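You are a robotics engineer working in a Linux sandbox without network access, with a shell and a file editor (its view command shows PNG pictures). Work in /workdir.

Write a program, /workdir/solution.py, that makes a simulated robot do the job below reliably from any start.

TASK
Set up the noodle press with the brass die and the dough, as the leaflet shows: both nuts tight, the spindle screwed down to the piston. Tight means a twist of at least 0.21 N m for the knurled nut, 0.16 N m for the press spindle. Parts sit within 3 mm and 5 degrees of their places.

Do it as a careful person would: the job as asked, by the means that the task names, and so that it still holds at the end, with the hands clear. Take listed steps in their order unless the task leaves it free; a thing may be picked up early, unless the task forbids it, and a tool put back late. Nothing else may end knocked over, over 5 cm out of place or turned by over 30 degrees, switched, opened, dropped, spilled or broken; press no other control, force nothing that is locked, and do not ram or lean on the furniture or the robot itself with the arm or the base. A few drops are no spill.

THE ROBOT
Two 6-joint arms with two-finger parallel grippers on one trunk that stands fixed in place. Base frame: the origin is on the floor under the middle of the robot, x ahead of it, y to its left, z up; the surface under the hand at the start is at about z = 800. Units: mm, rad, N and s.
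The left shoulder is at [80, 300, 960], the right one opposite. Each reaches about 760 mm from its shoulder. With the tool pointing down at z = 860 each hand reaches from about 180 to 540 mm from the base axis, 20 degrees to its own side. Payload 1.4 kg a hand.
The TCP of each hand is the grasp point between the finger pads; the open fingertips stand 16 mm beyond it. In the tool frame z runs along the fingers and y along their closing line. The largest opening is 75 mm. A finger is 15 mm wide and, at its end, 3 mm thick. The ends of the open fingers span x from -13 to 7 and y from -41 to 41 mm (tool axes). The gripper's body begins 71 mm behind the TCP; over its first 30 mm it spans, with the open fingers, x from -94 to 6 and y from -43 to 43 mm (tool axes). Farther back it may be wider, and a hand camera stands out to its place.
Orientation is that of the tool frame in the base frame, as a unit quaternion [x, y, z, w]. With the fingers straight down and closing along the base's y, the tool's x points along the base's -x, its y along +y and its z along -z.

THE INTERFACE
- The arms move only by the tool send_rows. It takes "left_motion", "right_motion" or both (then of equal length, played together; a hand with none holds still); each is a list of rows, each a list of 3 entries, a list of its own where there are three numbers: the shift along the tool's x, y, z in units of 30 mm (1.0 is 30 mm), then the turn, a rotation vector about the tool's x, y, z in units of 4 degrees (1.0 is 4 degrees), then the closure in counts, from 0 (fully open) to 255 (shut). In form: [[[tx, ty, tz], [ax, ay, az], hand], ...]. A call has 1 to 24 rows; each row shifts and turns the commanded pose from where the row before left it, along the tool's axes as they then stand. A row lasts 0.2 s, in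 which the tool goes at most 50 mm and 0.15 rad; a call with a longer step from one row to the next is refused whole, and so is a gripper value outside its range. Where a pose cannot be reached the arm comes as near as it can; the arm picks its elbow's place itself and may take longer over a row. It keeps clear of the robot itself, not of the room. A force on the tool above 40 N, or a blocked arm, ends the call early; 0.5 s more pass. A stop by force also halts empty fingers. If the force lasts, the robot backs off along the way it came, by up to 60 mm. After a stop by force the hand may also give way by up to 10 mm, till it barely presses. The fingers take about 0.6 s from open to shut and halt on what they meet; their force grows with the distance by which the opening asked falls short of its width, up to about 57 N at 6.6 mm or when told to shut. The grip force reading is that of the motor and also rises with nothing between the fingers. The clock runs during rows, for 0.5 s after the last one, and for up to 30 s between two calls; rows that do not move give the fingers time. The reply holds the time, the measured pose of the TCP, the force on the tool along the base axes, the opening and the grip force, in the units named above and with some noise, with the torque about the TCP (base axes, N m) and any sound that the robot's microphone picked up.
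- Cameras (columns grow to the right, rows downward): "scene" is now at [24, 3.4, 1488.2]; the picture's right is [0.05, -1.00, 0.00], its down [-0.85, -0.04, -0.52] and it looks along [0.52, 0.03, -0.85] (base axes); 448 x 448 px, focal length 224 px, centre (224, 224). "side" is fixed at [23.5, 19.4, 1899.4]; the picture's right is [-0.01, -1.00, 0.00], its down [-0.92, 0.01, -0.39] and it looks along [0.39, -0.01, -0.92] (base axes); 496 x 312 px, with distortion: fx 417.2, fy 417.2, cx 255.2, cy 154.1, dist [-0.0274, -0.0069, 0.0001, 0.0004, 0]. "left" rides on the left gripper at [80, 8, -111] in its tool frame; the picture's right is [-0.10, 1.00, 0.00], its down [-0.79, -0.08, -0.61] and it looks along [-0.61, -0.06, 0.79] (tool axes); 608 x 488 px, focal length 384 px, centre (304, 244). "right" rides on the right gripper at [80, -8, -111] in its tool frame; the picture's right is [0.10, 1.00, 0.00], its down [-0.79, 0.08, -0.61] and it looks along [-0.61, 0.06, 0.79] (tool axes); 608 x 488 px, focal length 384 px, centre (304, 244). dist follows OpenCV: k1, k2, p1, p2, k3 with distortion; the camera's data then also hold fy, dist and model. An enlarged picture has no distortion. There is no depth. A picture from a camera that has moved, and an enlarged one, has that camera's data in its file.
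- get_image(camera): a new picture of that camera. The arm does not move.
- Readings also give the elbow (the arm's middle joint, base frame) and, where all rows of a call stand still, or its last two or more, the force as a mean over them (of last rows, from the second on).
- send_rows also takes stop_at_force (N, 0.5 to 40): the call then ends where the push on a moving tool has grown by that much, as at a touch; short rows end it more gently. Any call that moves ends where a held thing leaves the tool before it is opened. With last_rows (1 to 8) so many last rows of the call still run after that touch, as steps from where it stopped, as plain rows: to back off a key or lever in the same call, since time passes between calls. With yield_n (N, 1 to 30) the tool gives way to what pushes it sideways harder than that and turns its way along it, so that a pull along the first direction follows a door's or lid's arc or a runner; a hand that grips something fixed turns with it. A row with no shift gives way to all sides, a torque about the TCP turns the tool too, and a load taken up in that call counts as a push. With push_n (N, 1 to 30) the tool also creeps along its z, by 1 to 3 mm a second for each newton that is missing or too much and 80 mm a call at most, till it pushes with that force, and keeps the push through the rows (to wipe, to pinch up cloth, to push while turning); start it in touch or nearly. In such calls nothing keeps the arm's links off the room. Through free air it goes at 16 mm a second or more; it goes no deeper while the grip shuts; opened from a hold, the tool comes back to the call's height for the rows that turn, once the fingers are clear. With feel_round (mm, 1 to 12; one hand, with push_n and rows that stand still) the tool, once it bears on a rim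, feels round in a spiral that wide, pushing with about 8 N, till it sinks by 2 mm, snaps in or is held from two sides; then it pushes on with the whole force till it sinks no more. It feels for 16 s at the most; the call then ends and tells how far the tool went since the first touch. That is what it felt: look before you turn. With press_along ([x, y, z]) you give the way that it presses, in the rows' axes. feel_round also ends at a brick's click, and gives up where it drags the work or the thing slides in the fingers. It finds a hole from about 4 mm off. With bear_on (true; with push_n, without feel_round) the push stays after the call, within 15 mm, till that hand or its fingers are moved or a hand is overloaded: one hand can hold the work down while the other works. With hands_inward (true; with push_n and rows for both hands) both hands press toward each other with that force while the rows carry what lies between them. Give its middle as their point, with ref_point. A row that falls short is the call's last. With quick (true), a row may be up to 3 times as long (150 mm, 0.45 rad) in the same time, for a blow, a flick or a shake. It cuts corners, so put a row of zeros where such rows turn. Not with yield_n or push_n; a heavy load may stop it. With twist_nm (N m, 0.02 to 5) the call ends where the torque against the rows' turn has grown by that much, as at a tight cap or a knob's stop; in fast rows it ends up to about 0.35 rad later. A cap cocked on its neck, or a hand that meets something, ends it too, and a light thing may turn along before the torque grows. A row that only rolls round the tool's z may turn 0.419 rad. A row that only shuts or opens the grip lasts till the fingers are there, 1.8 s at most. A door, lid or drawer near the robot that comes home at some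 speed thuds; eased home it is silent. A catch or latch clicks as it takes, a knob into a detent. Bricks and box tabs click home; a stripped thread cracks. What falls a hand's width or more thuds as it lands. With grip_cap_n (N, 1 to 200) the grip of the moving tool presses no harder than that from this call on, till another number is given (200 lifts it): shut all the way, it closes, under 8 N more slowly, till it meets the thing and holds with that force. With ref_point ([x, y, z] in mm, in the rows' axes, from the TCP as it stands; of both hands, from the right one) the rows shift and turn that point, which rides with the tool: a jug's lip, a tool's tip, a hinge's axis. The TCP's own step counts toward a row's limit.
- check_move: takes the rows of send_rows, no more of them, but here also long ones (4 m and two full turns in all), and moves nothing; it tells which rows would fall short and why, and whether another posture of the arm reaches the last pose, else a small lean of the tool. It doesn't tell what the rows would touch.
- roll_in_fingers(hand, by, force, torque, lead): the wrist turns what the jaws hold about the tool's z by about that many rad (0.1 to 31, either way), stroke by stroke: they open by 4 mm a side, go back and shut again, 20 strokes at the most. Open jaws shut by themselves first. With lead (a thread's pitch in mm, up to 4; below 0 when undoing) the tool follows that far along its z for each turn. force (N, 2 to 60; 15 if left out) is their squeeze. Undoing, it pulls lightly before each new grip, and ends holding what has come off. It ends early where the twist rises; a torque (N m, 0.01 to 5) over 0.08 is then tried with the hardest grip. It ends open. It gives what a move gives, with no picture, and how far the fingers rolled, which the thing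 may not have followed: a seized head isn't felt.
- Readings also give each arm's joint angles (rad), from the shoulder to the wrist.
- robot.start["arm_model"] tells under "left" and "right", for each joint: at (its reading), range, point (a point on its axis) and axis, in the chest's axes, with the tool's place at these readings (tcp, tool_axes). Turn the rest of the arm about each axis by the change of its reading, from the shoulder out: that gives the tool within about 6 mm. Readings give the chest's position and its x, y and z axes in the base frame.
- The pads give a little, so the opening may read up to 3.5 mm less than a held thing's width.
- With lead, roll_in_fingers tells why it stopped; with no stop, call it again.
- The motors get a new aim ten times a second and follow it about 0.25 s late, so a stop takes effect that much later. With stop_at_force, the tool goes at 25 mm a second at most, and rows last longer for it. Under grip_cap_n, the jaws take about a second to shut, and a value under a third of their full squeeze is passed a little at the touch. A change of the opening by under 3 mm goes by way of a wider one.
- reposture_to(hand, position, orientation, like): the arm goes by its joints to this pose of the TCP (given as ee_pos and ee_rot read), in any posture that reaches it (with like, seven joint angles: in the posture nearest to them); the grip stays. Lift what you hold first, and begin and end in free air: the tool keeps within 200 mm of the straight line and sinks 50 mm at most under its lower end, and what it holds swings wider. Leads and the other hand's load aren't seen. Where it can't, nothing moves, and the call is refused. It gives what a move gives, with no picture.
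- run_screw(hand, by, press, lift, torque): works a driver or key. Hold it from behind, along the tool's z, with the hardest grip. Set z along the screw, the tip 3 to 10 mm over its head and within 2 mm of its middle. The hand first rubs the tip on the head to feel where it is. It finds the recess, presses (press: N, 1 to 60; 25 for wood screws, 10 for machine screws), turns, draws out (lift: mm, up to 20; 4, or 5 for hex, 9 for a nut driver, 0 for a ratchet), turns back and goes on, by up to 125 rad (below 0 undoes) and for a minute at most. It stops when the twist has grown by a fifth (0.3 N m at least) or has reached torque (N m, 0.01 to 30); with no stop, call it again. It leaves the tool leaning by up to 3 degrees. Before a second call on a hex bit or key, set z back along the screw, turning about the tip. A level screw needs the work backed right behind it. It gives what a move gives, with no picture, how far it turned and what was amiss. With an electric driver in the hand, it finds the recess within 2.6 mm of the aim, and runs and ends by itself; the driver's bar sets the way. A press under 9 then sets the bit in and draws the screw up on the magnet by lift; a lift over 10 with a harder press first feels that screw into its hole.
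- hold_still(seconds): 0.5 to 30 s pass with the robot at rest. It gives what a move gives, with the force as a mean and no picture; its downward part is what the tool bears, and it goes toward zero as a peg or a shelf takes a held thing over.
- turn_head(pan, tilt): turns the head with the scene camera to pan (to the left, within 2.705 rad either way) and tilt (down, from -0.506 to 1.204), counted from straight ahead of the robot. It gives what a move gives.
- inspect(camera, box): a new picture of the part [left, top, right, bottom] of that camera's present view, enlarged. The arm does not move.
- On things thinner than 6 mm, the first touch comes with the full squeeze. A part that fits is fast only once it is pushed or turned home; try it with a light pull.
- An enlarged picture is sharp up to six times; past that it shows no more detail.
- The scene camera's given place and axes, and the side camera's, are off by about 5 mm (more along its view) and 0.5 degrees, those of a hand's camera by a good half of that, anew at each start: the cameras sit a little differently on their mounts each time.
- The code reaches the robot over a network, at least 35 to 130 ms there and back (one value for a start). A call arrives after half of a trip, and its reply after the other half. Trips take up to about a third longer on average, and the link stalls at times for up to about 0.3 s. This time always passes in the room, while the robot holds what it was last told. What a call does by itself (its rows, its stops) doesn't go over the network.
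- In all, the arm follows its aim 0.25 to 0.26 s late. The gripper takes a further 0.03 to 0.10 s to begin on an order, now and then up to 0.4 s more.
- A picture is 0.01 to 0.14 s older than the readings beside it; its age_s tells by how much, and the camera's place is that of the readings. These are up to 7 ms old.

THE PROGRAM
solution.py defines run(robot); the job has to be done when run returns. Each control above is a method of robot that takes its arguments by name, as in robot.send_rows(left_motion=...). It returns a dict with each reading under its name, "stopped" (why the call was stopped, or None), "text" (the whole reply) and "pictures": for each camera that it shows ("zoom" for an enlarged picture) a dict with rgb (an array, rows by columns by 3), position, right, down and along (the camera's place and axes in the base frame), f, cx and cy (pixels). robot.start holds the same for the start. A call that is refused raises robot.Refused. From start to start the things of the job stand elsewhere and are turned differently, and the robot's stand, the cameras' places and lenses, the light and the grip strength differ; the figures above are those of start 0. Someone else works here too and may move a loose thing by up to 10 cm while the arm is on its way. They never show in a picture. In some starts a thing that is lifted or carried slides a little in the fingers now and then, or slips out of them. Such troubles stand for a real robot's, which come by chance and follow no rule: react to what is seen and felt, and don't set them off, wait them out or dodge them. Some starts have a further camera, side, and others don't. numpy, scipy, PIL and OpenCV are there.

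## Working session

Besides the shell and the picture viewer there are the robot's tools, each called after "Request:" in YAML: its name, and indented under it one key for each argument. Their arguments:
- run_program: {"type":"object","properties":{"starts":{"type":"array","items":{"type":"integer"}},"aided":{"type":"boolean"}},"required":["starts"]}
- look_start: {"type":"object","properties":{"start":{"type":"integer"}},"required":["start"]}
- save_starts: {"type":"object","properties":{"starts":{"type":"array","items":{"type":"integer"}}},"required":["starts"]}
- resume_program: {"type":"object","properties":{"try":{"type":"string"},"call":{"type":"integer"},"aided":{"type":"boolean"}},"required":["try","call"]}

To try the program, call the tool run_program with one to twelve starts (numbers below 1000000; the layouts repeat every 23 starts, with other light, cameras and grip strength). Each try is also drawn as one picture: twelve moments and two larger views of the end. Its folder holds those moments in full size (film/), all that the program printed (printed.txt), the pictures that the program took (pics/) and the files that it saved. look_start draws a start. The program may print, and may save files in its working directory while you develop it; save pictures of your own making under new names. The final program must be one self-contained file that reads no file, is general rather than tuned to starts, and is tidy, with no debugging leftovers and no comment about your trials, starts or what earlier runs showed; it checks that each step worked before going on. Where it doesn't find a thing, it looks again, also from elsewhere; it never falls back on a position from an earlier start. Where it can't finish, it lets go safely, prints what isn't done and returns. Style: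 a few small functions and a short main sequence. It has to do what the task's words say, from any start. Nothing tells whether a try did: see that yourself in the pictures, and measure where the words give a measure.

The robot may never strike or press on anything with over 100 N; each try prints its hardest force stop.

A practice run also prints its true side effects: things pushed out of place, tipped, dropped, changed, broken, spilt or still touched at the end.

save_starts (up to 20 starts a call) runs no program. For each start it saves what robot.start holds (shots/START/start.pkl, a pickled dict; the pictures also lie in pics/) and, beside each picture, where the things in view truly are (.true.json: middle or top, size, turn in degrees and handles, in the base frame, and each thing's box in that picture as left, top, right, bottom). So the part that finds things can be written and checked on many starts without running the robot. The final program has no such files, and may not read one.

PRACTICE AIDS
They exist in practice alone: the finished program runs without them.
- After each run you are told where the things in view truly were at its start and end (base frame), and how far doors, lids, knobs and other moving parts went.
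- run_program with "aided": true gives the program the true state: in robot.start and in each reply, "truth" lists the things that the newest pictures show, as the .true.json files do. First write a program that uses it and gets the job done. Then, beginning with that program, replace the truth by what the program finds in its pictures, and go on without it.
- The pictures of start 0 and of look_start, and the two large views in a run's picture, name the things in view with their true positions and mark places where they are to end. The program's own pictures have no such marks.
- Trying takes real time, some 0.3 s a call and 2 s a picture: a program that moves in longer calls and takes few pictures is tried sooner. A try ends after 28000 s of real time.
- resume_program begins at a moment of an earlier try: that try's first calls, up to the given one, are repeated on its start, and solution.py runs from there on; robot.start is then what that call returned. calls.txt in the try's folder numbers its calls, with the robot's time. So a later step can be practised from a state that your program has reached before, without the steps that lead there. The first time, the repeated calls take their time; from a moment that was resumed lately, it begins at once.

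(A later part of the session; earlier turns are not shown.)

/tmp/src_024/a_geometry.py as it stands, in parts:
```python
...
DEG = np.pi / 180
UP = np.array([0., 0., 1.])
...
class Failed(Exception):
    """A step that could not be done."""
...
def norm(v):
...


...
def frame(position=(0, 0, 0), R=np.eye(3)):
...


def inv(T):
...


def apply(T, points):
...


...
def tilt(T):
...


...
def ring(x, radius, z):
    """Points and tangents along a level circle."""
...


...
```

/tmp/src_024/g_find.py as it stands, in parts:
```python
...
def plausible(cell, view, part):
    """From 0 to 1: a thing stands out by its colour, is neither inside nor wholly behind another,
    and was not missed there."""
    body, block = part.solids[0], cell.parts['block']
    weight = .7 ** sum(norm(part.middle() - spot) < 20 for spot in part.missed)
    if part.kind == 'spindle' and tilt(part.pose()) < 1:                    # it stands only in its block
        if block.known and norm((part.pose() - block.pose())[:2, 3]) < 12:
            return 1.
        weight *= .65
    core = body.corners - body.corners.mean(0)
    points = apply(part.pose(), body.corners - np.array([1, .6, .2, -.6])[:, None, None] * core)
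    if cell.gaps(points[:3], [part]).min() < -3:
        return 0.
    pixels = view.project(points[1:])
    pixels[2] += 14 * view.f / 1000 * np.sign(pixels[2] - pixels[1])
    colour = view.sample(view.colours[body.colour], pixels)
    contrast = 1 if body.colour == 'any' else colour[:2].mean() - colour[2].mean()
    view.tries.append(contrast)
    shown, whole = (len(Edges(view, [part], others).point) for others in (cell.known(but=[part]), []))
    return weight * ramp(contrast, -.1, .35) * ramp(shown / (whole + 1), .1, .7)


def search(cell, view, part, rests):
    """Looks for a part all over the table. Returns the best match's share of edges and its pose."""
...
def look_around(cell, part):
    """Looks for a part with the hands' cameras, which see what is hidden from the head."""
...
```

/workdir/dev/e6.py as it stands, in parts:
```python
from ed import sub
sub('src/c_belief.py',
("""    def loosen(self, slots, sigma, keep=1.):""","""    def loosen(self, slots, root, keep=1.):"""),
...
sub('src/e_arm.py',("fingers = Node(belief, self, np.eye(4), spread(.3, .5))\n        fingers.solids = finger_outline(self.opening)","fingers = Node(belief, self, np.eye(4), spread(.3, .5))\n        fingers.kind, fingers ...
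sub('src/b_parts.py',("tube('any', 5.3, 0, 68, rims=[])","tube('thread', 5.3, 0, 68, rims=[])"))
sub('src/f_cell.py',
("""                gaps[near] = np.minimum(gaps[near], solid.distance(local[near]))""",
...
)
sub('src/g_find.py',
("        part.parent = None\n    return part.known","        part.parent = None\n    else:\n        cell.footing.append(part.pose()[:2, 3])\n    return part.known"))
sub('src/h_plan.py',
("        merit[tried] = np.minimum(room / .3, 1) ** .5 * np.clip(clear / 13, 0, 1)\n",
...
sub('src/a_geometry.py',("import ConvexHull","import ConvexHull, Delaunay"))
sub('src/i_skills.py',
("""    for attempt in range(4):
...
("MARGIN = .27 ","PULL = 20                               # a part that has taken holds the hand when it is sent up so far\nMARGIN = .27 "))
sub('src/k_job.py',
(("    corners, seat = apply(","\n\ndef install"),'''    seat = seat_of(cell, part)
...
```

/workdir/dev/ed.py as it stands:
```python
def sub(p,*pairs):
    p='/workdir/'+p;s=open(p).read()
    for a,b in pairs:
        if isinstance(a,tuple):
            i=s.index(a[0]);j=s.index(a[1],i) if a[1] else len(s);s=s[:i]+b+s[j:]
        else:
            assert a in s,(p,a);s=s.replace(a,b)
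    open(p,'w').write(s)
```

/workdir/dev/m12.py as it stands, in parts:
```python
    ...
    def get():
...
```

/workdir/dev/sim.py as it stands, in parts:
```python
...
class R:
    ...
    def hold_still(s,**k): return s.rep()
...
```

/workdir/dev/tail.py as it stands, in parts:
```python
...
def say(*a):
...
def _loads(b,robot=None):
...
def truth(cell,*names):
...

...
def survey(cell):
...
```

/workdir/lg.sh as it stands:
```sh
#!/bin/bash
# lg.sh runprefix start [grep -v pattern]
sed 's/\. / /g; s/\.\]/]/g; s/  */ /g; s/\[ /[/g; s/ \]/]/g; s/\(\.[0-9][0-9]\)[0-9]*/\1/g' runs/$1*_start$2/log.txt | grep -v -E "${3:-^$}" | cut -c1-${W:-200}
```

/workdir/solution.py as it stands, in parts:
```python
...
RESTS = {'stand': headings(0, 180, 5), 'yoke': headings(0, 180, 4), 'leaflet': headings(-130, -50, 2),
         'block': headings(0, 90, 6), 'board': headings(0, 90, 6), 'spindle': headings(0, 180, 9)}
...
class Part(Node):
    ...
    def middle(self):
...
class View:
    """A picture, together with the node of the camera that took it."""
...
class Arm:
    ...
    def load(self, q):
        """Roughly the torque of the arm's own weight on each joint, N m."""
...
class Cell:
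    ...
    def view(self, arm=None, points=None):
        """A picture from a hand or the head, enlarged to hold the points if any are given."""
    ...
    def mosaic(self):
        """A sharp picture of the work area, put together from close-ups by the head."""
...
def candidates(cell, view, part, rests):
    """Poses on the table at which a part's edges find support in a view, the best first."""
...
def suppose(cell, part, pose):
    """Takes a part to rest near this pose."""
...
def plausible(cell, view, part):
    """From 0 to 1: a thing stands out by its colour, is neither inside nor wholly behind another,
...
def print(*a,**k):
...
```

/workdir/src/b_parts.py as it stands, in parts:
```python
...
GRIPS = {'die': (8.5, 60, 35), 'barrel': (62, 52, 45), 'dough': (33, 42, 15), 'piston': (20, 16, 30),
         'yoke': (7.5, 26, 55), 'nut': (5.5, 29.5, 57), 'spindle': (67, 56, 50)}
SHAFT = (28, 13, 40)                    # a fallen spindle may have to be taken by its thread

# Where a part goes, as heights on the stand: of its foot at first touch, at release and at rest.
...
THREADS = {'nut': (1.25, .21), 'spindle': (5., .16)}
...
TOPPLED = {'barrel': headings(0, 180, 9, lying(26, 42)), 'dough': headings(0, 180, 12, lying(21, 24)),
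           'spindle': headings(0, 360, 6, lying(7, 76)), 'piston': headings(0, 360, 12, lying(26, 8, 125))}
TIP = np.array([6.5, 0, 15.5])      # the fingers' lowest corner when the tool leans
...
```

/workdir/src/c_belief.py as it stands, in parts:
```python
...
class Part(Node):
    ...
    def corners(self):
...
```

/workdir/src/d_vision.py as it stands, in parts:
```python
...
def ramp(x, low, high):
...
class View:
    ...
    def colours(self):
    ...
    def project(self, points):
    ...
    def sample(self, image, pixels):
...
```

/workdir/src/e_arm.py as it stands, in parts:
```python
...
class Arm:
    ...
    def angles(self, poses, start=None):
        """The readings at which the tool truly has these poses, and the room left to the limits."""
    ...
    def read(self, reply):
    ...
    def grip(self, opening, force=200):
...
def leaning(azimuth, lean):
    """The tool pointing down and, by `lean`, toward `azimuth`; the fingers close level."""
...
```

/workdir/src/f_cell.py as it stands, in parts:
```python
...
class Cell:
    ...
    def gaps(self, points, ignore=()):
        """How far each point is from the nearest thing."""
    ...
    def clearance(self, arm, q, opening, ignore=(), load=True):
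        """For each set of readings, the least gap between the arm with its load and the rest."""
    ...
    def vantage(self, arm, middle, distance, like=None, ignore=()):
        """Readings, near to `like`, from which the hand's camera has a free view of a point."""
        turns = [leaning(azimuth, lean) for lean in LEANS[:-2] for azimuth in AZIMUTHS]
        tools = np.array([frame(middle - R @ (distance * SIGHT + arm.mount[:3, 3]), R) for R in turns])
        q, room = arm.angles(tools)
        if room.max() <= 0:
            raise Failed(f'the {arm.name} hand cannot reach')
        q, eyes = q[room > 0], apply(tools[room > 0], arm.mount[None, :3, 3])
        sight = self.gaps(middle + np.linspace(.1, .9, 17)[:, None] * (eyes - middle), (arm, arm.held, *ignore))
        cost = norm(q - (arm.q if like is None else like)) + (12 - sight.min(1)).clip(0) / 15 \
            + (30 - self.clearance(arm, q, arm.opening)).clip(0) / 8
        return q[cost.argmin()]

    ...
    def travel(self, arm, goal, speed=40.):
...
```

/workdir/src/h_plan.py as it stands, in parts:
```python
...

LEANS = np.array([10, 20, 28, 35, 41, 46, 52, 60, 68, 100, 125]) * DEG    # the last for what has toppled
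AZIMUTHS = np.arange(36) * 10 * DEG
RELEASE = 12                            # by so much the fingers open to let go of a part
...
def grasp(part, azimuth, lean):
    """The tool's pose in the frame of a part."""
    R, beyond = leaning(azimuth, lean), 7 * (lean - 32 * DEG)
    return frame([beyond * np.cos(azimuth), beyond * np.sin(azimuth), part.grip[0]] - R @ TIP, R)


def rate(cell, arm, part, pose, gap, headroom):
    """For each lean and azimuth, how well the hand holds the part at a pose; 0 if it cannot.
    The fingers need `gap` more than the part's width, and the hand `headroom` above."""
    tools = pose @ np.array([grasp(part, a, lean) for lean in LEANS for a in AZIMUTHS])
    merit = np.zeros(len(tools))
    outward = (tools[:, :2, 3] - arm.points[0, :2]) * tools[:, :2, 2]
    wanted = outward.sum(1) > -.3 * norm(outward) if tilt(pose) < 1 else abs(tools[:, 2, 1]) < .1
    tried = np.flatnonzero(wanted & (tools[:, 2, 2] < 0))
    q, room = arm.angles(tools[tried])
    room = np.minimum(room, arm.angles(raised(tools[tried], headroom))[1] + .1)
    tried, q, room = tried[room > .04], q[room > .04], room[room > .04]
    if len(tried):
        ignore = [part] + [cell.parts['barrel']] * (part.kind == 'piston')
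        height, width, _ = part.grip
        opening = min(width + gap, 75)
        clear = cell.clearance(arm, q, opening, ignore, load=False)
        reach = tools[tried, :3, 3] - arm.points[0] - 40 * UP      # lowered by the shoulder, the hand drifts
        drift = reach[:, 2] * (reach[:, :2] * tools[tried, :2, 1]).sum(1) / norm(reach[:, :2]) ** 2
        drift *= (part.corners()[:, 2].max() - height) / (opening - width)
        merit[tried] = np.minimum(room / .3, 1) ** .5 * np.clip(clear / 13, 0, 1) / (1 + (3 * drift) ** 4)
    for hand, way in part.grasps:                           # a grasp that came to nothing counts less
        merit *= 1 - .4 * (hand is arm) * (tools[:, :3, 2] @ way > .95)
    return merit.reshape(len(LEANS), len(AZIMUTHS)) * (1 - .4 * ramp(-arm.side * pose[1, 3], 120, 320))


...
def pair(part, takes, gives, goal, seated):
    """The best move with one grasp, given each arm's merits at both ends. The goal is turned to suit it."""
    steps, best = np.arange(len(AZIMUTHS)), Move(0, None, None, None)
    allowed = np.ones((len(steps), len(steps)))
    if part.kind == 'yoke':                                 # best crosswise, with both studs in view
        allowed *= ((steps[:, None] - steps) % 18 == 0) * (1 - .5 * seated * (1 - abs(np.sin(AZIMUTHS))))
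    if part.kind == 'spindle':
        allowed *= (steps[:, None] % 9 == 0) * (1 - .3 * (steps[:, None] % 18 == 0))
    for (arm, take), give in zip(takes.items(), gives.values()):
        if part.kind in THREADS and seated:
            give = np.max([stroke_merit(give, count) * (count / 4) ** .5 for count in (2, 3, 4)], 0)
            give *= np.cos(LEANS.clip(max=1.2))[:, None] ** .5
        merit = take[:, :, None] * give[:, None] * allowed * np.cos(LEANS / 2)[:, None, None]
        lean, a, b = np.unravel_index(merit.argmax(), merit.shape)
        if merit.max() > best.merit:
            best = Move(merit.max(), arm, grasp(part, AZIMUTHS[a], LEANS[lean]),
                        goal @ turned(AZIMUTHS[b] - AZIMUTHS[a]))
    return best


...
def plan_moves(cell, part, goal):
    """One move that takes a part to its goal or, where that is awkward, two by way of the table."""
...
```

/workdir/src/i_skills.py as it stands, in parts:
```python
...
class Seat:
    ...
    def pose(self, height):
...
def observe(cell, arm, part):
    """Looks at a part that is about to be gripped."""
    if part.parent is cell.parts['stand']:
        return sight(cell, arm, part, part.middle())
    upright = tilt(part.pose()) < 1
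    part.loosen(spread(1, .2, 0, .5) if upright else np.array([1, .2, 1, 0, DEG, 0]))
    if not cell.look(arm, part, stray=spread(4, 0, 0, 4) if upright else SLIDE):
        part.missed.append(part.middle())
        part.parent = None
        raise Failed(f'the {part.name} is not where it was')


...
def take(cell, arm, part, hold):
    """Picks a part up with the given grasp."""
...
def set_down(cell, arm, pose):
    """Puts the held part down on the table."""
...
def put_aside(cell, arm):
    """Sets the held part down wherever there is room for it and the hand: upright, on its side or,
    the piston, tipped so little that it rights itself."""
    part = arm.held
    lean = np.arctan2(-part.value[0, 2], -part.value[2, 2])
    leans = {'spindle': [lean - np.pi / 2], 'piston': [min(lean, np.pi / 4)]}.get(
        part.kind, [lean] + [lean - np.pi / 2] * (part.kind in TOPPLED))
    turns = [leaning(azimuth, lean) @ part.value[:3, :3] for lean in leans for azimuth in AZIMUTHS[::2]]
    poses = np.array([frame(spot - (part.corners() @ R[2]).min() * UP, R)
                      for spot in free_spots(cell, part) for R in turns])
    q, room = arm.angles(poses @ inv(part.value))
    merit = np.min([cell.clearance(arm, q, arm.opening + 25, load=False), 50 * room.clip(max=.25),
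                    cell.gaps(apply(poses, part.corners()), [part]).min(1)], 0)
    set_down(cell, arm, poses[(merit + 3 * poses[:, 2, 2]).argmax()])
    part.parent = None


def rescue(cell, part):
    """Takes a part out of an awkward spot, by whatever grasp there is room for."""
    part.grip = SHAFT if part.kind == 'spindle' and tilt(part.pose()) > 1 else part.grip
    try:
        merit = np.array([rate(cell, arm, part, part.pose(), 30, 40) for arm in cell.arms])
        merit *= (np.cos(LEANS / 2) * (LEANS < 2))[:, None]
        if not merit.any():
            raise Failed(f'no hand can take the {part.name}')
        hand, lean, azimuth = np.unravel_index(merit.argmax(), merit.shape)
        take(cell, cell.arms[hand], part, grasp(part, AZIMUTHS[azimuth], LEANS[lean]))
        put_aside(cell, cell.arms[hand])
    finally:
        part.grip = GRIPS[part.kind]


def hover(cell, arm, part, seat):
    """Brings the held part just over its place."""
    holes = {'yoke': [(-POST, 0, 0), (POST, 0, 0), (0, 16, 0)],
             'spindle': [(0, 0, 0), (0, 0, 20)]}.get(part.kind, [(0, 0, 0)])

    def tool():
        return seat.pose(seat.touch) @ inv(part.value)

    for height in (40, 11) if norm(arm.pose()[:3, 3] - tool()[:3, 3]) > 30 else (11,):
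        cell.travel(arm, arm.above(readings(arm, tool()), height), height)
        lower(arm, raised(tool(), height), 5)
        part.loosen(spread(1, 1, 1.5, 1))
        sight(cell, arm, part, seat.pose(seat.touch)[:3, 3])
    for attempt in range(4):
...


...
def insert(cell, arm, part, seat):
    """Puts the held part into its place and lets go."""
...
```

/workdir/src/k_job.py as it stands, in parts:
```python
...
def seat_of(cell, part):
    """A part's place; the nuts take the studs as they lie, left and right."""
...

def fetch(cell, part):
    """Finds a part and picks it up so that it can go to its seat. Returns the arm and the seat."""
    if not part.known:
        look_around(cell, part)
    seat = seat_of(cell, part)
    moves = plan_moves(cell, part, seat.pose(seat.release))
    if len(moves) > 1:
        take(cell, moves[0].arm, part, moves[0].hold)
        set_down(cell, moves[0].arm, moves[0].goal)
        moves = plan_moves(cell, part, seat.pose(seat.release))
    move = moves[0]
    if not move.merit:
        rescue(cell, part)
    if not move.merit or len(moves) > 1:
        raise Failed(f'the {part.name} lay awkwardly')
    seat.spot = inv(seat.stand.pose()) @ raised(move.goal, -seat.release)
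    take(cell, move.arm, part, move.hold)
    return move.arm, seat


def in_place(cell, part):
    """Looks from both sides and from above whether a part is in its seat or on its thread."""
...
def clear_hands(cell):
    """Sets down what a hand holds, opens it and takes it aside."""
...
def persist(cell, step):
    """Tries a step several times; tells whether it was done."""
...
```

```bash
cd /workdir; cp -r src /tmp/src_028; cat > /tmp/e.py <<'E'
import sys;sys.path.insert(0,'dev')
from ed import sub
sub('src/h_plan.py',
("LEANS = np.array([10, 20, 28, 35, 41, 46, 52, 60, 68, 100, 125]) * DEG    # the last for what has toppled\n",
 "UPRIGHT = np.array([10, 20, 28, 35, 41, 46, 52, 60, 68]) * DEG\nLEANS = np.r_[UPRIGHT, np.array([85, 105, 125, -55, -75, -95, -115]) * DEG]     # these for what has toppled\n"),
("""    R, beyond = leaning(azimuth, lean), 7 * (lean - 32 * DEG)
    return frame([beyond * np.cos(azimuth), beyond * np.sin(azimuth), part.grip[0]] - R @ TIP, R)
""","""    R, beyond = leaning(azimuth, lean), 7 * np.sign(lean) * (min(abs(lean), UPRIGHT[-1]) - 32 * DEG)
    height = part.grip[0] + 16 * (lean < 0)
    return frame([beyond * np.cos(azimuth), beyond * np.sin(azimuth), height] - R @ TIP, R)
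"""),
("""    wanted = outward.sum(1) > -.3 * norm(outward) if tilt(pose) < 1 else abs(tools[:, 2, 1]) < .1
""","""    wanted = (outward.sum(1) > -.3 * norm(outward)) & np.repeat(np.isin(LEANS, UPRIGHT), len(AZIMUTHS))
    if tilt(pose) > 1:
        wanted = abs(tools[:, 2, 1]) < .1
"""),
("""        height, width, _ = part.grip
""","""        width = part.grip[1]
"""),
("""        drift *= (part.corners()[:, 2].max() - height) / (opening - width)
""","""        drift *= (apply(pose, part.corners())[:, 2].max() - apply(tools[tried], [TIP])[:, 0, 2]) / (opening - width)
"""),
("np.cos(LEANS.clip(max=1.2))[:, None] ** .5","abs(np.cos(LEANS))[:, None] ** .5"),
)
sub('src/f_cell.py',("LEANS[:-2]","UPRIGHT"))
E
python3 /tmp/e.py; python3 build.py dev/m8.py >/dev/null; (python3 dev/q1.py spindle 72 80 > /tmp/o1 &  python3 dev/q1.py piston 72 80 79 > /tmp/o2; wait); cat /tmp/o1 /tmp/o2
```

```text
72 stand [409. -67. 802.] part [ 473. -295.  814.]
   [ 545. -157.] way [-0.7 -0.7] gap 43 moves [0.6, 0.32] rescue 1.00
   [ 446. -199.] way [-1.  0.] gap 18 moves [0.13, 0.29] rescue 0.98
   [ 395. -249.] way [-0.5 -0.9] gap 8 moves [0.17, 0.29] rescue 0.99
   [ 474. -218.] way [-0.9  0.4] gap 10 moves [0.25, 0.29] rescue 0.21
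   [ 507. -226.] way [-0.7 -0.7] gap 18 moves [0.36, 0.37] rescue 0.98
   [ 358. -196.] way [ 0.6 -0.8] gap 16 moves [0.22] rescue 0.00
   [ 463. -208.] way [1.  0.3] gap 20 moves [0.29, 0.34] rescue 0.98
   [ 564. -191.] way [ 0.4 -0.9] gap 52 moves [0.41, 0.34] rescue 0.80
   [ 388. -219.] way [1.  0.1] gap 34 moves [0.3, 0.34] rescue 0.98
   [ 549. -232.] way [ 0.5 -0.9] gap 25 moves [0.48, 0.34] rescue 0.81
   [ 337. -165.] way [ 1. -0.] gap 5 moves [0.02, 0.11] rescue 0.98
   [ 512. -170.] way [-0.9  0.5] gap 41 moves [0.0] rescue 0.00
   [ 514. -174.] way [-0.4  0.9] gap 28 moves [0.55, 0.34] rescue 0.89
   [ 426. -237.] way [-0.7 -0.7] gap 3 moves [0.18, 0.29] rescue 1.00
80 stand [462. -72. 800.] part [ 552. -272.  812.]
   [ 485. -213.] way [ 1.  -0.2] gap 21 moves [0.35, 0.39] rescue 0.02
   [ 486. -215.] way [0.7 0.7] gap 6 moves [0.04, 0.25] rescue 0.98
   [ 506. -203.] way [0.7 0.7] gap 11 moves [0.04, 0.25] rescue 0.74
   [ 624. -320.] way [-0.9 -0.5] gap 6 moves [0.2, 0.28] rescue 1.00
   [ 496. -214.] way [-0.1  1. ] gap 7 moves [0.27, 0.27] rescue 0.00
   [ 502. -192.] way [0.3 1. ] gap 13 moves [0.27, 0.33] rescue 0.06
   [ 412. -250.] way [1.  0.2] gap 49 moves [0.58, 0.39] rescue 0.98
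   [ 485. -325.] way [-0.9  0.5] gap 13 moves [0.69, 0.31] rescue 0.30
   [ 522. -176.] way [-0.4 -0.9] gap 2 moves [0.0] rescue 0.00
   [ 535. -182.] way [0.5 0.9] gap 8 moves [0.0] rescue 0.00
   [ 460. -260.] way [0.4 0.9] gap 23 moves [0.42, 0.39] rescue 0.96
   [ 464. -203.] way [0.3 1. ] gap 8 moves [0.36, 0.33] rescue 0.97
   [ 452. -216.] way [ 0.8 -0.6] gap 19 moves [0.52, 0.39] rescue 0.00
   [ 531. -174.] way [0.8 0.6] gap 4 moves [0.0] rescue 0.00
72 stand [411. -63. 802.] part [459. 120. 802.]
   [354. 110.] way [-0.8 -0.3] gap 19 moves [0.0] rescue 0.27
   [490.  54.] way [-0.2  0.8] gap 9 moves [0.0] rescue 0.57
   [422. 111.] way [ 0.8 -0.1] gap 61 moves [0.0] rescue 0.00
   [476. 103.] way [0.6 0.5] gap 51 moves [0.0] rescue 0.25
   [413.  52.] way [ 0.3 -0.7] gap 2 moves [0.0] rescue 0.00
   [383. 116.] way [-0.3 -0.7] gap 40 moves [0.0] rescue 0.93
   [535. 156.] way [-0.6 -0.5] gap 60 moves [0.0] rescue 0.63
   [398. 126.] way [-0.6 -0.5] gap 51 moves [0.0] rescue 0.92
   [385. 117.] way [ 0.2 -0.8] gap 40 moves [0.0] rescue 0.00
   [458. 101.] way [-0.3 -0.7] gap 49 moves [0.0] rescue 0.00
   [511.  63.] way [-0.5 -0.7] gap 30 moves [0.0] rescue 0.00
   [319. -10.] way [ 0.2 -0.8] gap 3 moves [0.0] rescue 0.00
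   [493. 159.] way [-0.6 -0.5] gap 60 moves [0.0] rescue 0.38
   [460. 122.] way [-0.8 -0.3] gap 69 moves [0.0] rescue 0.88
80 stand [463. -70. 800.] part [326. -48. 800.]
   [534. -20.] way [-0.5  0.7] gap 2 moves [0.0] rescue 0.00
   [303. -63.] way [ 0.5 -0.7] gap 56 moves [0.0] rescue 0.29
   [325. -46.] way [0.7 0.4] gap 28 moves [0.0] rescue 0.00
   [ 330. -103.] way [-0.7 -0.4] gap 36 moves [0.0] rescue 0.91
   [336.  14.] way [-0.8  0.1] gap 22 moves [0.0] rescue 0.47
   [369. -80.] way [-0.8  0.1] gap 5 moves [0.0] rescue 0.59
   [341. -29.] way [ 0.3 -0.7] gap 8 moves [0.0] rescue 0.04
   [326. -79.] way [0.8 0.1] gap 40 moves [0.0] rescue 0.00
   [331. -93.] way [ 0.8 -0.1] gap 43 moves [0.0] rescue 0.00
   [ 381. -106.] way [ 0.2 -0.8] gap 3 moves [0.0] rescue 0.11
   [347.  -1.] way [-0.8 -0.3] gap 3 moves [0.0] rescue 0.75
   [297. -14.] way [-0.6 -0.5] gap 48 moves [0.0] rescue 0.91
   [349. -77.] way [ 0.8 -0.3] gap 23 moves [0.0] rescue 0.00
   [327. -51.] way [0.3 0.7] gap 30 moves [0.0] rescue 0.32
79 stand [556.  -2. 800.] part [404. 136. 800.]
   [666.  58.] way [ 0.  -0.8] gap 15 moves [0.0] rescue 0.00
   [368.  54.] way [-0.5 -0.7] gap 6 moves [0.0] rescue 0.94
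   [455.  97.] way [ 0.3 -0.7] gap 11 moves [0.0] rescue 0.00
   [354. 168.] way [ 0.5 -0.7] gap 9 moves [0.0] rescue 0.33
   [444. 105.] way [-0.3  0.7] gap 16 moves [0.0] rescue 0.57
   [489. 102.] way [ 0.8 -0.3] gap 4 moves [0.0] rescue 0.00
   [473. 129.] way [0.7 0.4] gap 31 moves [0.0] rescue 0.00
   [464.  91.] way [-0.8  0.3] gap 3 moves [0.0] rescue 0.69
   [399. 109.] way [-0.5  0.7] gap 7 moves [0.0] rescue 0.78
   [520. 106.] way [0.5 0.7] gap 2 moves [0.0] rescue 0.00
   [445. 178.] way [ 0.3 -0.7] gap 4 moves [0.0] rescue 0.00
   [657.  30.] way [0.3 0.7] gap 17 moves [0.0] rescue 0.00
   [399. 106.] way [0.6 0.5] gap 2 moves [0.0] rescue 0.50
   [509. 133.] way [0.  0.8] gap 32 moves [0.0] rescue 0.66
```

```bash
cd /workdir; cat dev/m12.py; cat build.py; cat > /tmp/e.py <<'E'
import sys;sys.path.insert(0,'dev')
from ed import sub
sub('src/b_parts.py',
("SHAFT = (28, 13, 40)                    # a fallen spindle may have to be taken by its thread\n",
 "FALLEN_GRIPS = {'piston': (2, 44, 30), 'spindle': (28, 13, 40)}     # by the disc, by the thread\n"))
sub('src/i_skills.py',
(("def rescue(","def hover("),'''def rescue(cell, part):
    """Takes a part out of an awkward spot, by whatever grasp there is room for."""
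    usual = GRIPS[part.kind]
    grips, merit = [usual, FALLEN_GRIPS.get(part.kind, usual) if tilt(part.pose()) > 1 else usual], []
    for part.grip in grips:
        merit.append([rate(cell, arm, part, part.pose(), 30, 40) * np.cos(LEANS / 2)[:, None] for arm in cell.arms])
    grip, hand, lean, azimuth = np.unravel_index(np.argmax(merit), np.shape(merit))
    try:
        if not np.any(merit):
            raise Failed(f'no hand can take the {part.name}')
        part.grip = grips[grip]
        take(cell, cell.arms[hand], part, grasp(part, AZIMUTHS[azimuth], LEANS[lean]))
        put_aside(cell, cell.arms[hand])
    finally:
        part.grip = usual


'''))
E
python3 /tmp/e.py; grep -n "def hover" -B3 src/i_skills.py; cat dev/ed.py
```

```text
def dev(robot):
    cell,_N[0]=_loads(CK,robot)
    for a in cell.arms: a.read(robot.hold_still(seconds=.5))
    sp=cell.parts['spindle']
    def get():
        survey(cell);_ST['got']=fetch(cell,sp)
    for k,(x,y) in enumerate([(470,-150),(400,-60),(450,120),None][:3]+[(0,0)]):
        if not persist(cell,get): say('GAVE UP');return
        arm,seat=_ST['got'];truth(cell,'spindle')
        if k==3: break
        T=arm.pose().copy();dx,dy=np.array([x,y])-arm.points[0,:2]
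        T=frame((x,y,960),leaning(np.arctan2(dy,dx),45*DEG))
        cell.travel(arm,readings(arm,T));arm.grip(75);arm.held=None;sp.parent=None;say('DROPPED');robot.hold_still(seconds=1.)
        clear_hands(cell);truth(cell,'spindle')
    start_thread(cell,arm,sp,seat);say('ON THREAD')
import sys,glob,base64,zlib
# build.py [dev-main.py [checkpoint.pkl]]
s=''.join(open(f).read() for f in sorted(glob.glob('/workdir/src/[a-z]_*.py')))
if len(sys.argv)>1:
    s+='\n_run=globals().get("run")\n'+open('/workdir/dev/tail.py').read()
    if len(sys.argv)>2: s+='CK=zlib.decompress(base64.b64decode(%r))\n'%base64.b64encode(zlib.compress(open(sys.argv[2],'rb').read()))
    s+=open(sys.argv[1]).read()
else: s=''.join(l for l in s.splitlines(True) if not any(w in l for w in('view.tries','self.tries','view.result')))
compile(s,'solution.py','exec');open('/workdir/solution.py','w').write(s)
153-        part.grip = usual
154-
155-
156:def hover(cell, arm, part, seat):
def sub(p,*pairs):
    p='/workdir/'+p;s=open(p).read()
    for a,b in pairs:
        if isinstance(a,tuple):
            i=s.index(a[0]);j=s.index(a[1],i) if a[1] else len(s);s=s[:i]+b+s[j:]
        else:
            assert a in s,(p,a);s=s.replace(a,b)
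    open(p,'w').write(s)
```

```bash
cd /workdir; cat > /tmp/e.py <<'E'
import sys;sys.path.insert(0,'dev')
from ed import sub
sub('src/i_skills.py',
("""    leans = {'spindle': [lean - np.pi / 2], 'piston': [min(lean, np.pi / 4)]}.get(
        part.kind, [lean] + [lean - np.pi / 2] * (part.kind in TOPPLED))
""","""    flat = lean - np.copysign(np.pi / 2, lean)
    leans = {'spindle': [flat, max(flat, -40 * DEG)], 'piston': [np.clip(lean, -35 * DEG, 45 * DEG)],
             'barrel': [lean, flat], 'dough': [lean, flat]}.get(part.kind, [lean])
"""),
("merit + 3 * poses[:, 2, 2]","merit + poses[:, :3, 2] @ (2, 0, 3)"))
sub('src/k_job.py',
(("def fetch(","    seat.spot = inv"),'''def fetch(cell, part):
    """Finds a part and picks it up so that it can go to its seat. Returns the arm and the seat."""
    def plan():
        if not part.known:
            look_around(cell, part)
        seat = seat_of(cell, part)
        return seat, *plan_moves(cell, part, seat.pose(seat.release))

    seat, move, *more = plan()
    if move.merit <= .1 * (tilt(part.pose()) > 1):
        rescue(cell, part)
        survey(cell)
        seat, move, *more = plan()
    if more:
        take(cell, move.arm, part, move.hold)
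        set_down(cell, move.arm, move.goal)
        seat, move, *more = plan()
    if more or not move.merit:
        raise Failed(f'the {part.name} lies awkwardly')
'''))
E
python3 /tmp/e.py; sed -n 20,50p src/k_job.py
cat > dev/m15.py <<'E'
def dev(robot):
    cell,_N[0]=_loads(CK,robot)
    for a in cell.arms: a.read(robot.hold_still(seconds=.5));a.adrift=False
    name=NAME;p=cell.parts[name];rng=np.random.default_rng(SEED)
    S=cell.parts['stand'].pose()[:3,3];P=p.pose()[:3,3].copy()
    def get():
        survey(cell);_ST['got']=fetch(cell,p)
    n=6
    for k in range(n+1):
        if not persist(cell,get): say('GAVE UP');return
        arm,seat=_ST['got'];say('GOT',name,round(180-tilt(inv(p.value))/DEG))
        if k==n: break
        for _ in range(200):
            xy=(P+(S-P)*rng.uniform(-.2,.7))[:2]+rng.normal(0,40,2);dx,dy=xy-arm.points[0,:2]
            T=frame((*xy,800+rng.uniform(110,230)),leaning(np.arctan2(dy,dx)+rng.uniform(-.9,.9),rng.uniform(0,.8) if name=='spindle' else rng.uniform(-.5,.3)))
            q,room=arm.angles(T)
            if room[0]>.1 and xy[0]>330 and cell.clearance(arm,q,75)[0]>20 and cell.gaps(np.array([[*xy,810.]]),[p])[0]>25: break
        cell.travel(arm,q[0]);arm.held=None;p.parent=None;arm.grip(75);say('DROPPED',name,T[:3,3]);robot.hold_still(seconds=1.)
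        clear_hands(cell);truth(cell,p.kind)
    (start_thread if p.kind in THREADS else insert)(cell,arm,p,seat);say('IN PLACE',in_place(cell,p))
E
(echo "NAME='spindle';SEED=1"; cat dev/m15.py) > /tmp/m.py; ls runs/024_start80/ck* runs/024_start72/ck*; python3 build.py dev/m8.py; python3 dev/sim.py 11 10; grep -E "PRINT|Trace|Error|DONE" /tmp/simrun/log.txt
```

```text
    return Seat(stand, 'nut', np.copysign(POST, side))


def fetch(cell, part):
    """Finds a part and picks it up so that it can go to its seat. Returns the arm and the seat."""
    def plan():
        if not part.known:
            look_around(cell, part)
        seat = seat_of(cell, part)
        return seat, *plan_moves(cell, part, seat.pose(seat.release))

    seat, move, *more = plan()
    if move.merit <= .1 * (tilt(part.pose()) > 1):
        rescue(cell, part)
        survey(cell)
        seat, move, *more = plan()
    if more:
        take(cell, move.arm, part, move.hold)
        set_down(cell, move.arm, move.goal)
        seat, move, *more = plan()
    if more or not move.merit:
        raise Failed(f'the {part.name} lies awkwardly')
    seat.spot = inv(seat.stand.pose()) @ raised(move.goal, -seat.release)
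    take(cell, move.arm, part, move.hold)
    return move.arm, seat


def in_place(cell, part):
    """Looks from both sides and from above whether a part is in its seat or on its thread."""
    if part.parent is not cell.parts['stand']:
        return False
runs/024_start72/ck_barrel_76.pkl
runs/024_start72/ck_die_6.pkl
runs/024_start72/ck_dough_123.pkl
runs/024_start72/ck_nut_264.pkl
runs/024_start72/ck_piston_156.pkl
runs/024_start72/ck_second_nut_430.pkl
runs/024_start72/ck_spindle_608.pkl
runs/024_start72/ck_yoke_205.pkl
runs/024_start80/ck_barrel_55.pkl
runs/024_start80/ck_die_6.pkl
runs/024_start80/ck_dough_105.pkl
runs/024_start80/ck_nut_236.pkl
runs/024_start80/ck_piston_146.pkl
runs/024_start80/ck_second_nut_414.pkl
runs/024_start80/ck_spindle_582.pkl
runs/024_start80/ck_yoke_184.pkl
0.  -0.6]

   42 #58 DONE die [ 0.  0. 79.] tilt 0.0
   70 #104 DONE barrel [ 0.  0. 88.] tilt 0.0
   92 #142 DONE dough [ 0.  0. 88.] tilt 0.0
  119 #187 DONE piston [  0.   0. 136.] tilt 0.0
  148 #231 DONE yoke [  0.    0.  174.3] tilt 0.0
  193 #294 DONE nut [ -0.    0.  178.6] tilt 0.0
  244 #359 DONE second nut [  0.    0.  178.9] tilt 0.0
  374 #502 DONE spindle [  0.    0.  168.3] tilt 0.0
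```

```bash
cd /workdir; sed -i 's/        return seat, \*plan_moves(cell, part, seat.pose(seat.release))/        return (seat, *plan_moves(cell, part, seat.pose(seat.release)))/' src/k_job.py; python3 build.py /tmp/m.py runs/024_start80/ck_spindle_582.pkl; sed -n 578,584p runs/024_start80/calls.txt | cut -c1-120
```

```text
578 1165.2 s send_rows
579 1166.4 s send_rows
580 1167.2 s reposture_to
581 1168.3 s send_rows
582 1169.9 s send_rows
583 1172.9 s send_rows
584 1173.0 s inspect
```

Request:
resume_program:
  try: "024_start80"
  call: 582
  aided: true

```text
start 80: the program ran to its end; ended at 1294 s after 93 calls; force stops 1, the hardest at 40 N; side effects: none; picture: runs/029_start80/film.png
truly, at the start (base frame, mm): press stand middle [464.0, -74.0, 895.0], turned 114.0 degrees; round noodle die middle [225.0, 18.0, 810.0], turned 152.0 degrees; press barrel middle [506.0, 157.0, 842.0], turned 28.0 degrees; rice dough roll middle [285.0, 299.0, 824.0], turned 51.0 degrees; press piston middle [328.0, -50.0, 817.0], turned 8.0 degrees; press yoke middle [310.0, -342.0, 809.0], turned 39.0 degrees; knurled nut middle [369.0, 91.0, 808.0], turned -5.0 degrees; knurled nut middle [311.0, -171.0, 808.0], turned -157.0 degrees; press spindle middle [556.0, -274.0, 854.0], turned -66.0 degrees; dough board middle [410.0, 210.0, 804.0], turned -86.0 degrees; spindle block middle [556.0, -274.0, 822.0], turned -81.0 degrees; flat noodle die middle [300.0, 105.0, 810.0], turned -90.0 degrees; tea towel middle [650.0, 468.0, 803.0]; steel bowl middle [540.0, -645.0, 830.0], turned 90.0 degrees; leaflet middle [683.0, 2.0, 933.0], turned -93.0 degrees
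truly, at the end (base frame, mm): press stand middle [464.0, -73.0, 895.0], turned 114.0 degrees; round noodle die middle [464.0, -74.0, 889.0], turned 97.0 degrees; press barrel middle [464.0, -74.0, 931.0], turned 11.0 degrees; rice dough roll middle [463.0, -72.0, 913.0], turned -77.0 degrees; press piston middle [464.0, -73.0, 954.0], turned 2.0 degrees; press yoke middle [464.0, -73.0, 984.0], turned 114.0 degrees; knurled nut middle [436.0, -11.0, 992.0], turned -72.0 degrees; knurled nut middle [515.0, -75.0, 825.0], turned -47.0 degrees; press spindle middle [594.0, -366.0, 807.0], turned -62.0 degrees; flat noodle die middle [300.0, 105.0, 810.0], turned -90.0 degrees; dough board middle [410.0, 210.0, 804.0], turned -86.0 degrees; spindle block middle [554.0, -274.0, 822.0], turned -81.0 degrees
truly, parts that move: shiny gas stove cartridge lid turns from 0 (shut) to 105 (open) degrees: -0 at the start, -0 to -0 on the way, -0 at the end
trouble: no hand can take the spindle
trouble: no hand can take the spindle
trouble: no hand can take the spindle
trouble: no hand can take the spindle
trouble: no hand can take the spindle
trouble: no hand can take the spindle
```

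```bash
cd /workdir; W=190 ./lg.sh 029 80 | head -70; ls runs/029_start80 | grep mosaic
```

```text
 1159 #596 SURVEY 3s unknown []
 1159 #596 PLAN spindle 0.79 right 41 
 1159 #597 fit 0 l f383 stand+ q 0.48 own 0.63 z 1.1 [0.3 0.2 0.3] [0.2 0.2 0.2]
 1166 #598 grip 75 -> 74.8 0.0 F [0 -0.4 0.9]
 1170 #601 fit 1 r f383 spindle q 0.48 own 0.48 z 1.3 [-0.4 -2 -1.2]
 1175 #604 fit 2 r f383 spindle q 0.38 own 0.38 z 1.4 [-0.9 -1.3 -0.3] [1.9 1 0.1 0]
 1178 #605 line_up 1 1.9 -> 1.3
 1178 #606 fit 3 r f383 spindle q 0.38 own 0.38 z 0.7 [0.4 -0.1 0.3] [1.8 1 0.1 -0.2]
 1182 #607 lower 1 [-0.9 0.7 -0.1]
 1182 #608 fit 4 r f383 spindle q 0.50 own 0.50 z 2.9 [1.2 -2.1 0.9] [1.4 1 0.9]
 1184 #609 grip 60 -> 59.7 0.0 F [-1.1 0.7 0.4]
 1185 #610 grip 0 -> 55.8 52.0 F [-2.7 0.2 1.4]
 1188 #612 fit 5 r f383 spindle q 0.78 own 0.78 z 1.1 [-1.5 -0.3 0.8] [1.8 1.4 1.2 1.8 1.1 1 0.8 1.1]
 1188 #612 GOT spindle 43
 1194 #615 grip 75 -> 74.7 0.2 F [0.3 0 0.1]
 1194 #615 DROPPED spindle [546.6 -370.39 917.48]
 1196 #617 grip 75 -> 74.7 0.1 F [0.5 0.6 -0.5]
 1203 #621 TRUTH ('indle', [594.0, -366.0], -62.0, 88, 798.0)
 1203 #630 SURVEY 30s spindle 34 [629 342] spindle 57 [563 572] unknown []
 1203 #630 PLAN spindle 
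 1203 #630 PRINT trouble: no hand can take the spindle
 1203 #639 SURVEY 2s unknown []
 1203 #639 PLAN spindle 
 1203 #639 PRINT trouble: no hand can take the spindle
 1203 #648 SURVEY 2s unknown []
 1203 #648 PLAN spindle 
 1203 #648 PRINT trouble: no hand can take the spindle
 1203 #657 SURVEY 2s unknown []
 1203 #657 PLAN spindle 
 1203 #657 PRINT trouble: no hand can take the spindle
 1203 #666 SURVEY 2s unknown []
 1203 #666 PLAN spindle 
 1203 #666 PRINT trouble: no hand can take the spindle
 1203 #675 SURVEY 2s unknown []
 1203 #675 PLAN spindle 
 1203 #675 PRINT trouble: no hand can take the spindle
 1203 #675 GAVE UP
mosaic.pkl
mosaic0.jpg
mosaic1.jpg
mosaic2.jpg
mosaic3.jpg
mosaic4.jpg
mosaic5.jpg
mosaic6.jpg
```

View /workdir/runs/029_start80/mosaic2.jpg

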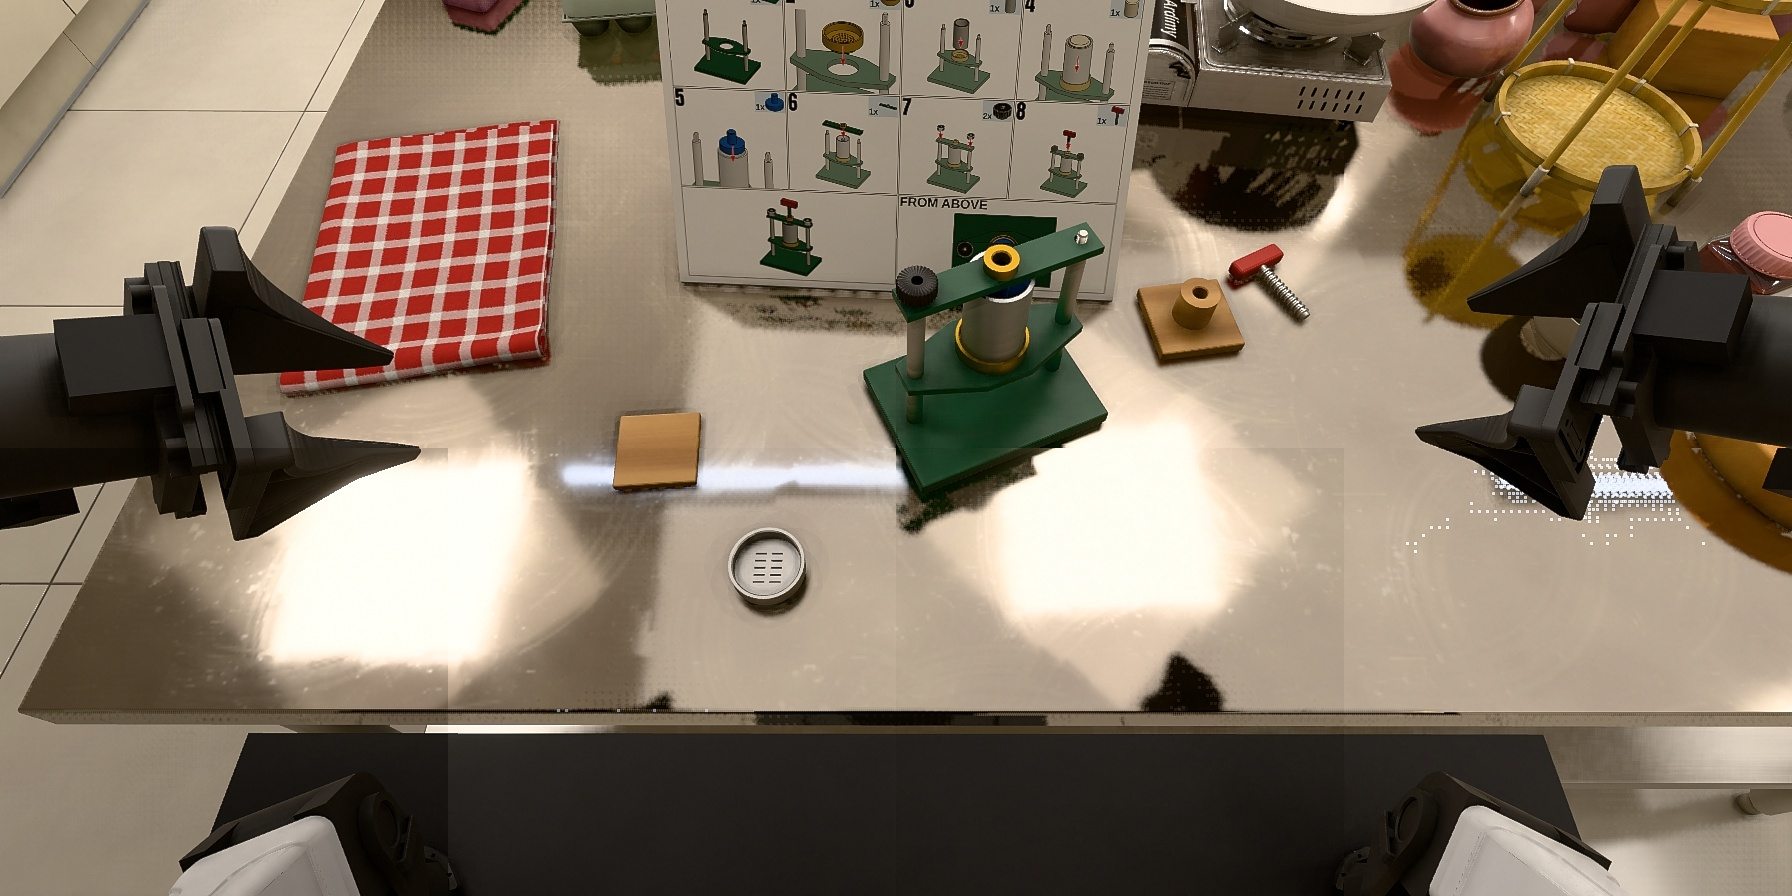

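```bash
cd /workdir; cat > dev/q2.py <<'E'
import sys,os,glob,numpy as np
os.makedirs('/tmp/q',exist_ok=True);os.chdir('/tmp/q')
G={'__name__':'solution'};exec(compile(open('/workdir/solution.py').read(),'/workdir/solution.py','exec'),G);globals().update({k:v for k,v in G.items() if not k.startswith('__')})
d=pickle.load(open('/workdir/runs/029_start80/mosaic.pkl','rb'));cell=_loads(d['state'])
rgb=cv2.imread('/workdir/runs/029_start80/mosaic2.jpg')[...,::-1];view=View(dict(d['pic'],rgb=rgb),cell.head)
p=cell.parts['spindle']
cs=candidates(cell,view.half if view.f>700 else view,p,TOPPLED['spindle']);print(len(cs))
n=0
for i,c in enumerate(cs[:600]):
    suppose(cell,p,c);w=plausible(cell,view,p)
    if w>.3 or norm(p.middle()[:2]-(594,-366))<20: print(i,p.middle().round(),round(w,2));n+=1
    if n>40: break
print(G['_search'](cell,view,p,TOPPLED['spindle']))
print(G['_search'](cell,view,p,RESTS['spindle']))
E
python3 dev/q2.py
```

```text
600
0 [ 587. -362.  807.] 1.0
1 [ 588. -362.  807.] 1.0
2 [ 590. -362.  807.] 1.0
3 [ 589. -365.  807.] 1.0
4 [ 588. -362.  807.] 1.0
6 [634. 455. 807.] 0.34
7 [676. 392. 807.] 1.0
8 [567. 445. 807.] 0.61
9 [573. 497. 807.] 1.0
10 [546. 373. 807.] 1.0
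11 [607. 383. 807.] 1.0
12 [670. 428. 807.] 0.34
13 [687. 446. 807.] 0.5
14 [640. 386. 807.] 1.0
15 [ 588. -362.  807.] 1.0
16 [744. 406. 807.] 1.0
17 [537. 406. 807.] 1.0
18 [607. 502. 807.] 0.76
20 [573. 412. 807.] 0.36
21 [705. 433. 807.] 0.33
22 [672. 427. 807.] 0.59
23 [534. 442. 807.] 1.0
24 [606. 418. 807.] 0.31
25 [607. 383. 807.] 1.0
26 [ 589. -358.  807.] 1.0
28 [569. 533. 807.] 1.0
29 [704. 433. 807.] 0.31
30 [612. 384. 807.] 1.0
31 [710. 400. 807.] 1.0
32 [680. 395. 807.] 1.0
33 [673. 514. 807.] 0.73
34 [537. 439. 807.] 0.98
35 [642. 387. 807.] 1.0
36 [713. 401. 807.] 1.0
37 [687. 446. 807.] 0.51
39 [573. 497. 807.] 1.0
40 [728. 506. 807.] 0.5
42 [541. 405. 807.] 0.88
43 [711. 400. 807.] 1.0
44 [589. 397. 807.] 1.0
45 [548. 457. 807.] 1.0
(np.float64(0.5801611281105598), array([[  0.99,  -0.  ,   0.14, 600.48],
       [  0.14,   0.  ,  -0.99, 543.42],
       [ -0.  ,   1.  ,   0.  , 807.26],
       [  0.  ,   0.  ,   0.  ,   1.  ]]))
(np.float64(0.3463412476617451), array([[  0.98,  -0.2 ,   0.01, 628.03],
       [  0.2 ,   0.98,  -0.  , 341.66],
       [ -0.01,   0.01,   1.  , 800.32],
       [  0.  ,   0.  ,   0.  ,   1.  ]]))
```

```bash
cd /workdir; cat > /tmp/e.py <<'E'
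import sys;sys.path.insert(0,'dev')
from ed import sub
sub('src/g_find.py',
("""    contrast = 1 if body.colour == 'any' else colour[:2].mean() - colour[2].mean()
""","""    contrast = 1 if body.colour == 'any' else colour[:2].mean() - colour[2].mean()
    if body.colour == 'red':                                                # a red cloth is wider
        around = view.project(points[0, 0] + ring(0, 50, 0)[:, :3])
        weight *= 1 - ramp(view.sample(view.colours['red'], around[None]).mean(), .05, .2)
"""))
sub('src/i_skills.py',
("""        part.missed.append(part.middle())
        part.parent = None
        raise Failed(f'the {part.name} is not where it was')
""","""        part.doubt()
        raise Failed(f'the {part.name} is not where it was')
"""),
("""        if not np.any(merit):
""","""        if not np.any(merit):
            part.doubt()
"""))
s=open('src/c_belief.py').read()
s+='''
    def doubt(self):
        """Forgets where the part is, and makes that spot count less in the next search."""
        self.missed.append(self.middle())
        self.parent = None
'''
open('src/c_belief.py','w').write(s)
E
python3 /tmp/e.py; tail -12 src/c_belief.py; python3 build.py dev/m8.py;  python3 dev/q2.py
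```

```text
        return self.parent is not None

    def corners(self):
        return np.vstack([solid.corners for solid in self.solids])

    def middle(self):
        return apply(self.pose(), (self.corners().min(0) + self.corners().max(0)) / 2)

    def doubt(self):
        """Forgets where the part is, and makes that spot count less in the next search."""
        self.missed.append(self.middle())
        self.parent = None
600
0 [ 587. -362.  807.] 1.0
1 [ 588. -362.  807.] 1.0
2 [ 590. -362.  807.] 1.0
3 [ 589. -365.  807.] 1.0
4 [ 588. -362.  807.] 0.9
15 [ 588. -362.  807.] 0.64
26 [ 589. -358.  807.] 1.0
72 [ 655. -328.  807.] 0.74
76 [ 589. -361.  807.] 0.9
124 [ 588. -360.  807.] 0.85
142 [ 653. -331.  807.] 1.0
151 [ 664. -385.  807.] 0.54
158 [ 651. -328.  807.] 1.0
164 [ 675. -313.  807.] 0.5
167 [ 675. -311.  807.] 0.58
179 [475. 507. 807.] 0.57
183 [ 664. -392.  807.] 0.55
184 [ 625. -348.  807.] 0.51
185 [ 585. -355.  807.] 0.26
195 [ 658. -343.  807.] 0.52
196 [ 658. -347.  807.] 0.43
197 [ 646. -319.  807.] 1.0
198 [ 655. -334.  807.] 1.0
203 [ 655. -345.  807.] 0.44
207 [ 664. -343.  807.] 0.42
212 [ 667. -387.  807.] 0.46
217 [ 585. -354.  807.] 0.36
218 [ 625. -347.  807.] 0.6
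223 [ 658. -342.  807.] 0.48
229 [ 585. -356.  807.] 0.57
233 [ 667. -390.  807.] 0.45
258 [ 670. -385.  807.] 0.46
269 [ 596. -307.  807.] 0.4
270 [ 588. -321.  807.] 1.0
272 [ 618. -334.  807.] 0.54
286 [ 656. -337.  807.] 1.0
287 [ 595. -308.  807.] 0.57
291 [ 588. -319.  807.] 0.92
295 [ 615. -360.  807.] 0.3
296 [ 625. -347.  807.] 0.55
310 [ 595. -284.  807.] 0.45
(np.float64(0.4684589441421261), array([[  -0.46,   -0.  ,    0.89,  550.79],
       [   0.89,   -0.  ,    0.46, -378.33],
       [   0.  ,    1.  ,    0.  ,  807.25],
       [   0.  ,    0.  ,    0.  ,    1.  ]]))
(np.float64(0.248007748470442), array([[  -0.49,   -0.87,    0.  ,  558.12],
       [   0.87,   -0.49,    0.01, -312.72],
       [  -0.01,    0.01,    1.  ,  800.32],
       [   0.  ,    0.  ,    0.  ,    1.  ]]))
```

```bash
cd /workdir; cat > /tmp/e.py <<'E'
import sys;sys.path.insert(0,'dev')
from ed import sub
sub('src/i_skills.py',
(("    try:\n        if not np.any(merit):","        take(cell, cell.arms[hand]"),"""    if not np.any(merit):
        part.grip = usual
        if part.parent is cell.table:
            part.doubt()
        raise Failed(f'no hand can take the {part.name}')
    try:
        part.grip = grips[grip]
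"""))
E
python3 /tmp/e.py; sed -n '/^def rescue/,/^def hover/p' src/i_skills.py;  python3 build.py /tmp/m.py runs/024_start80/ck_spindle_582.pkl
```

```text
def rescue(cell, part):
    """Takes a part out of an awkward spot, by whatever grasp there is room for."""
    usual = GRIPS[part.kind]
    grips, merit = [usual, FALLEN_GRIPS.get(part.kind, usual) if tilt(part.pose()) > 1 else usual], []
    for part.grip in grips:
        merit.append([rate(cell, arm, part, part.pose(), 30, 40) * np.cos(LEANS / 2)[:, None] for arm in cell.arms])
    grip, hand, lean, azimuth = np.unravel_index(np.argmax(merit), np.shape(merit))
    if not np.any(merit):
        part.grip = usual
        if part.parent is cell.table:
            part.doubt()
        raise Failed(f'no hand can take the {part.name}')
    try:
        part.grip = grips[grip]
        take(cell, cell.arms[hand], part, grasp(part, AZIMUTHS[azimuth], LEANS[lean]))
        put_aside(cell, cell.arms[hand])
    finally:
        part.grip = usual


def hover(cell, arm, part, seat):
```

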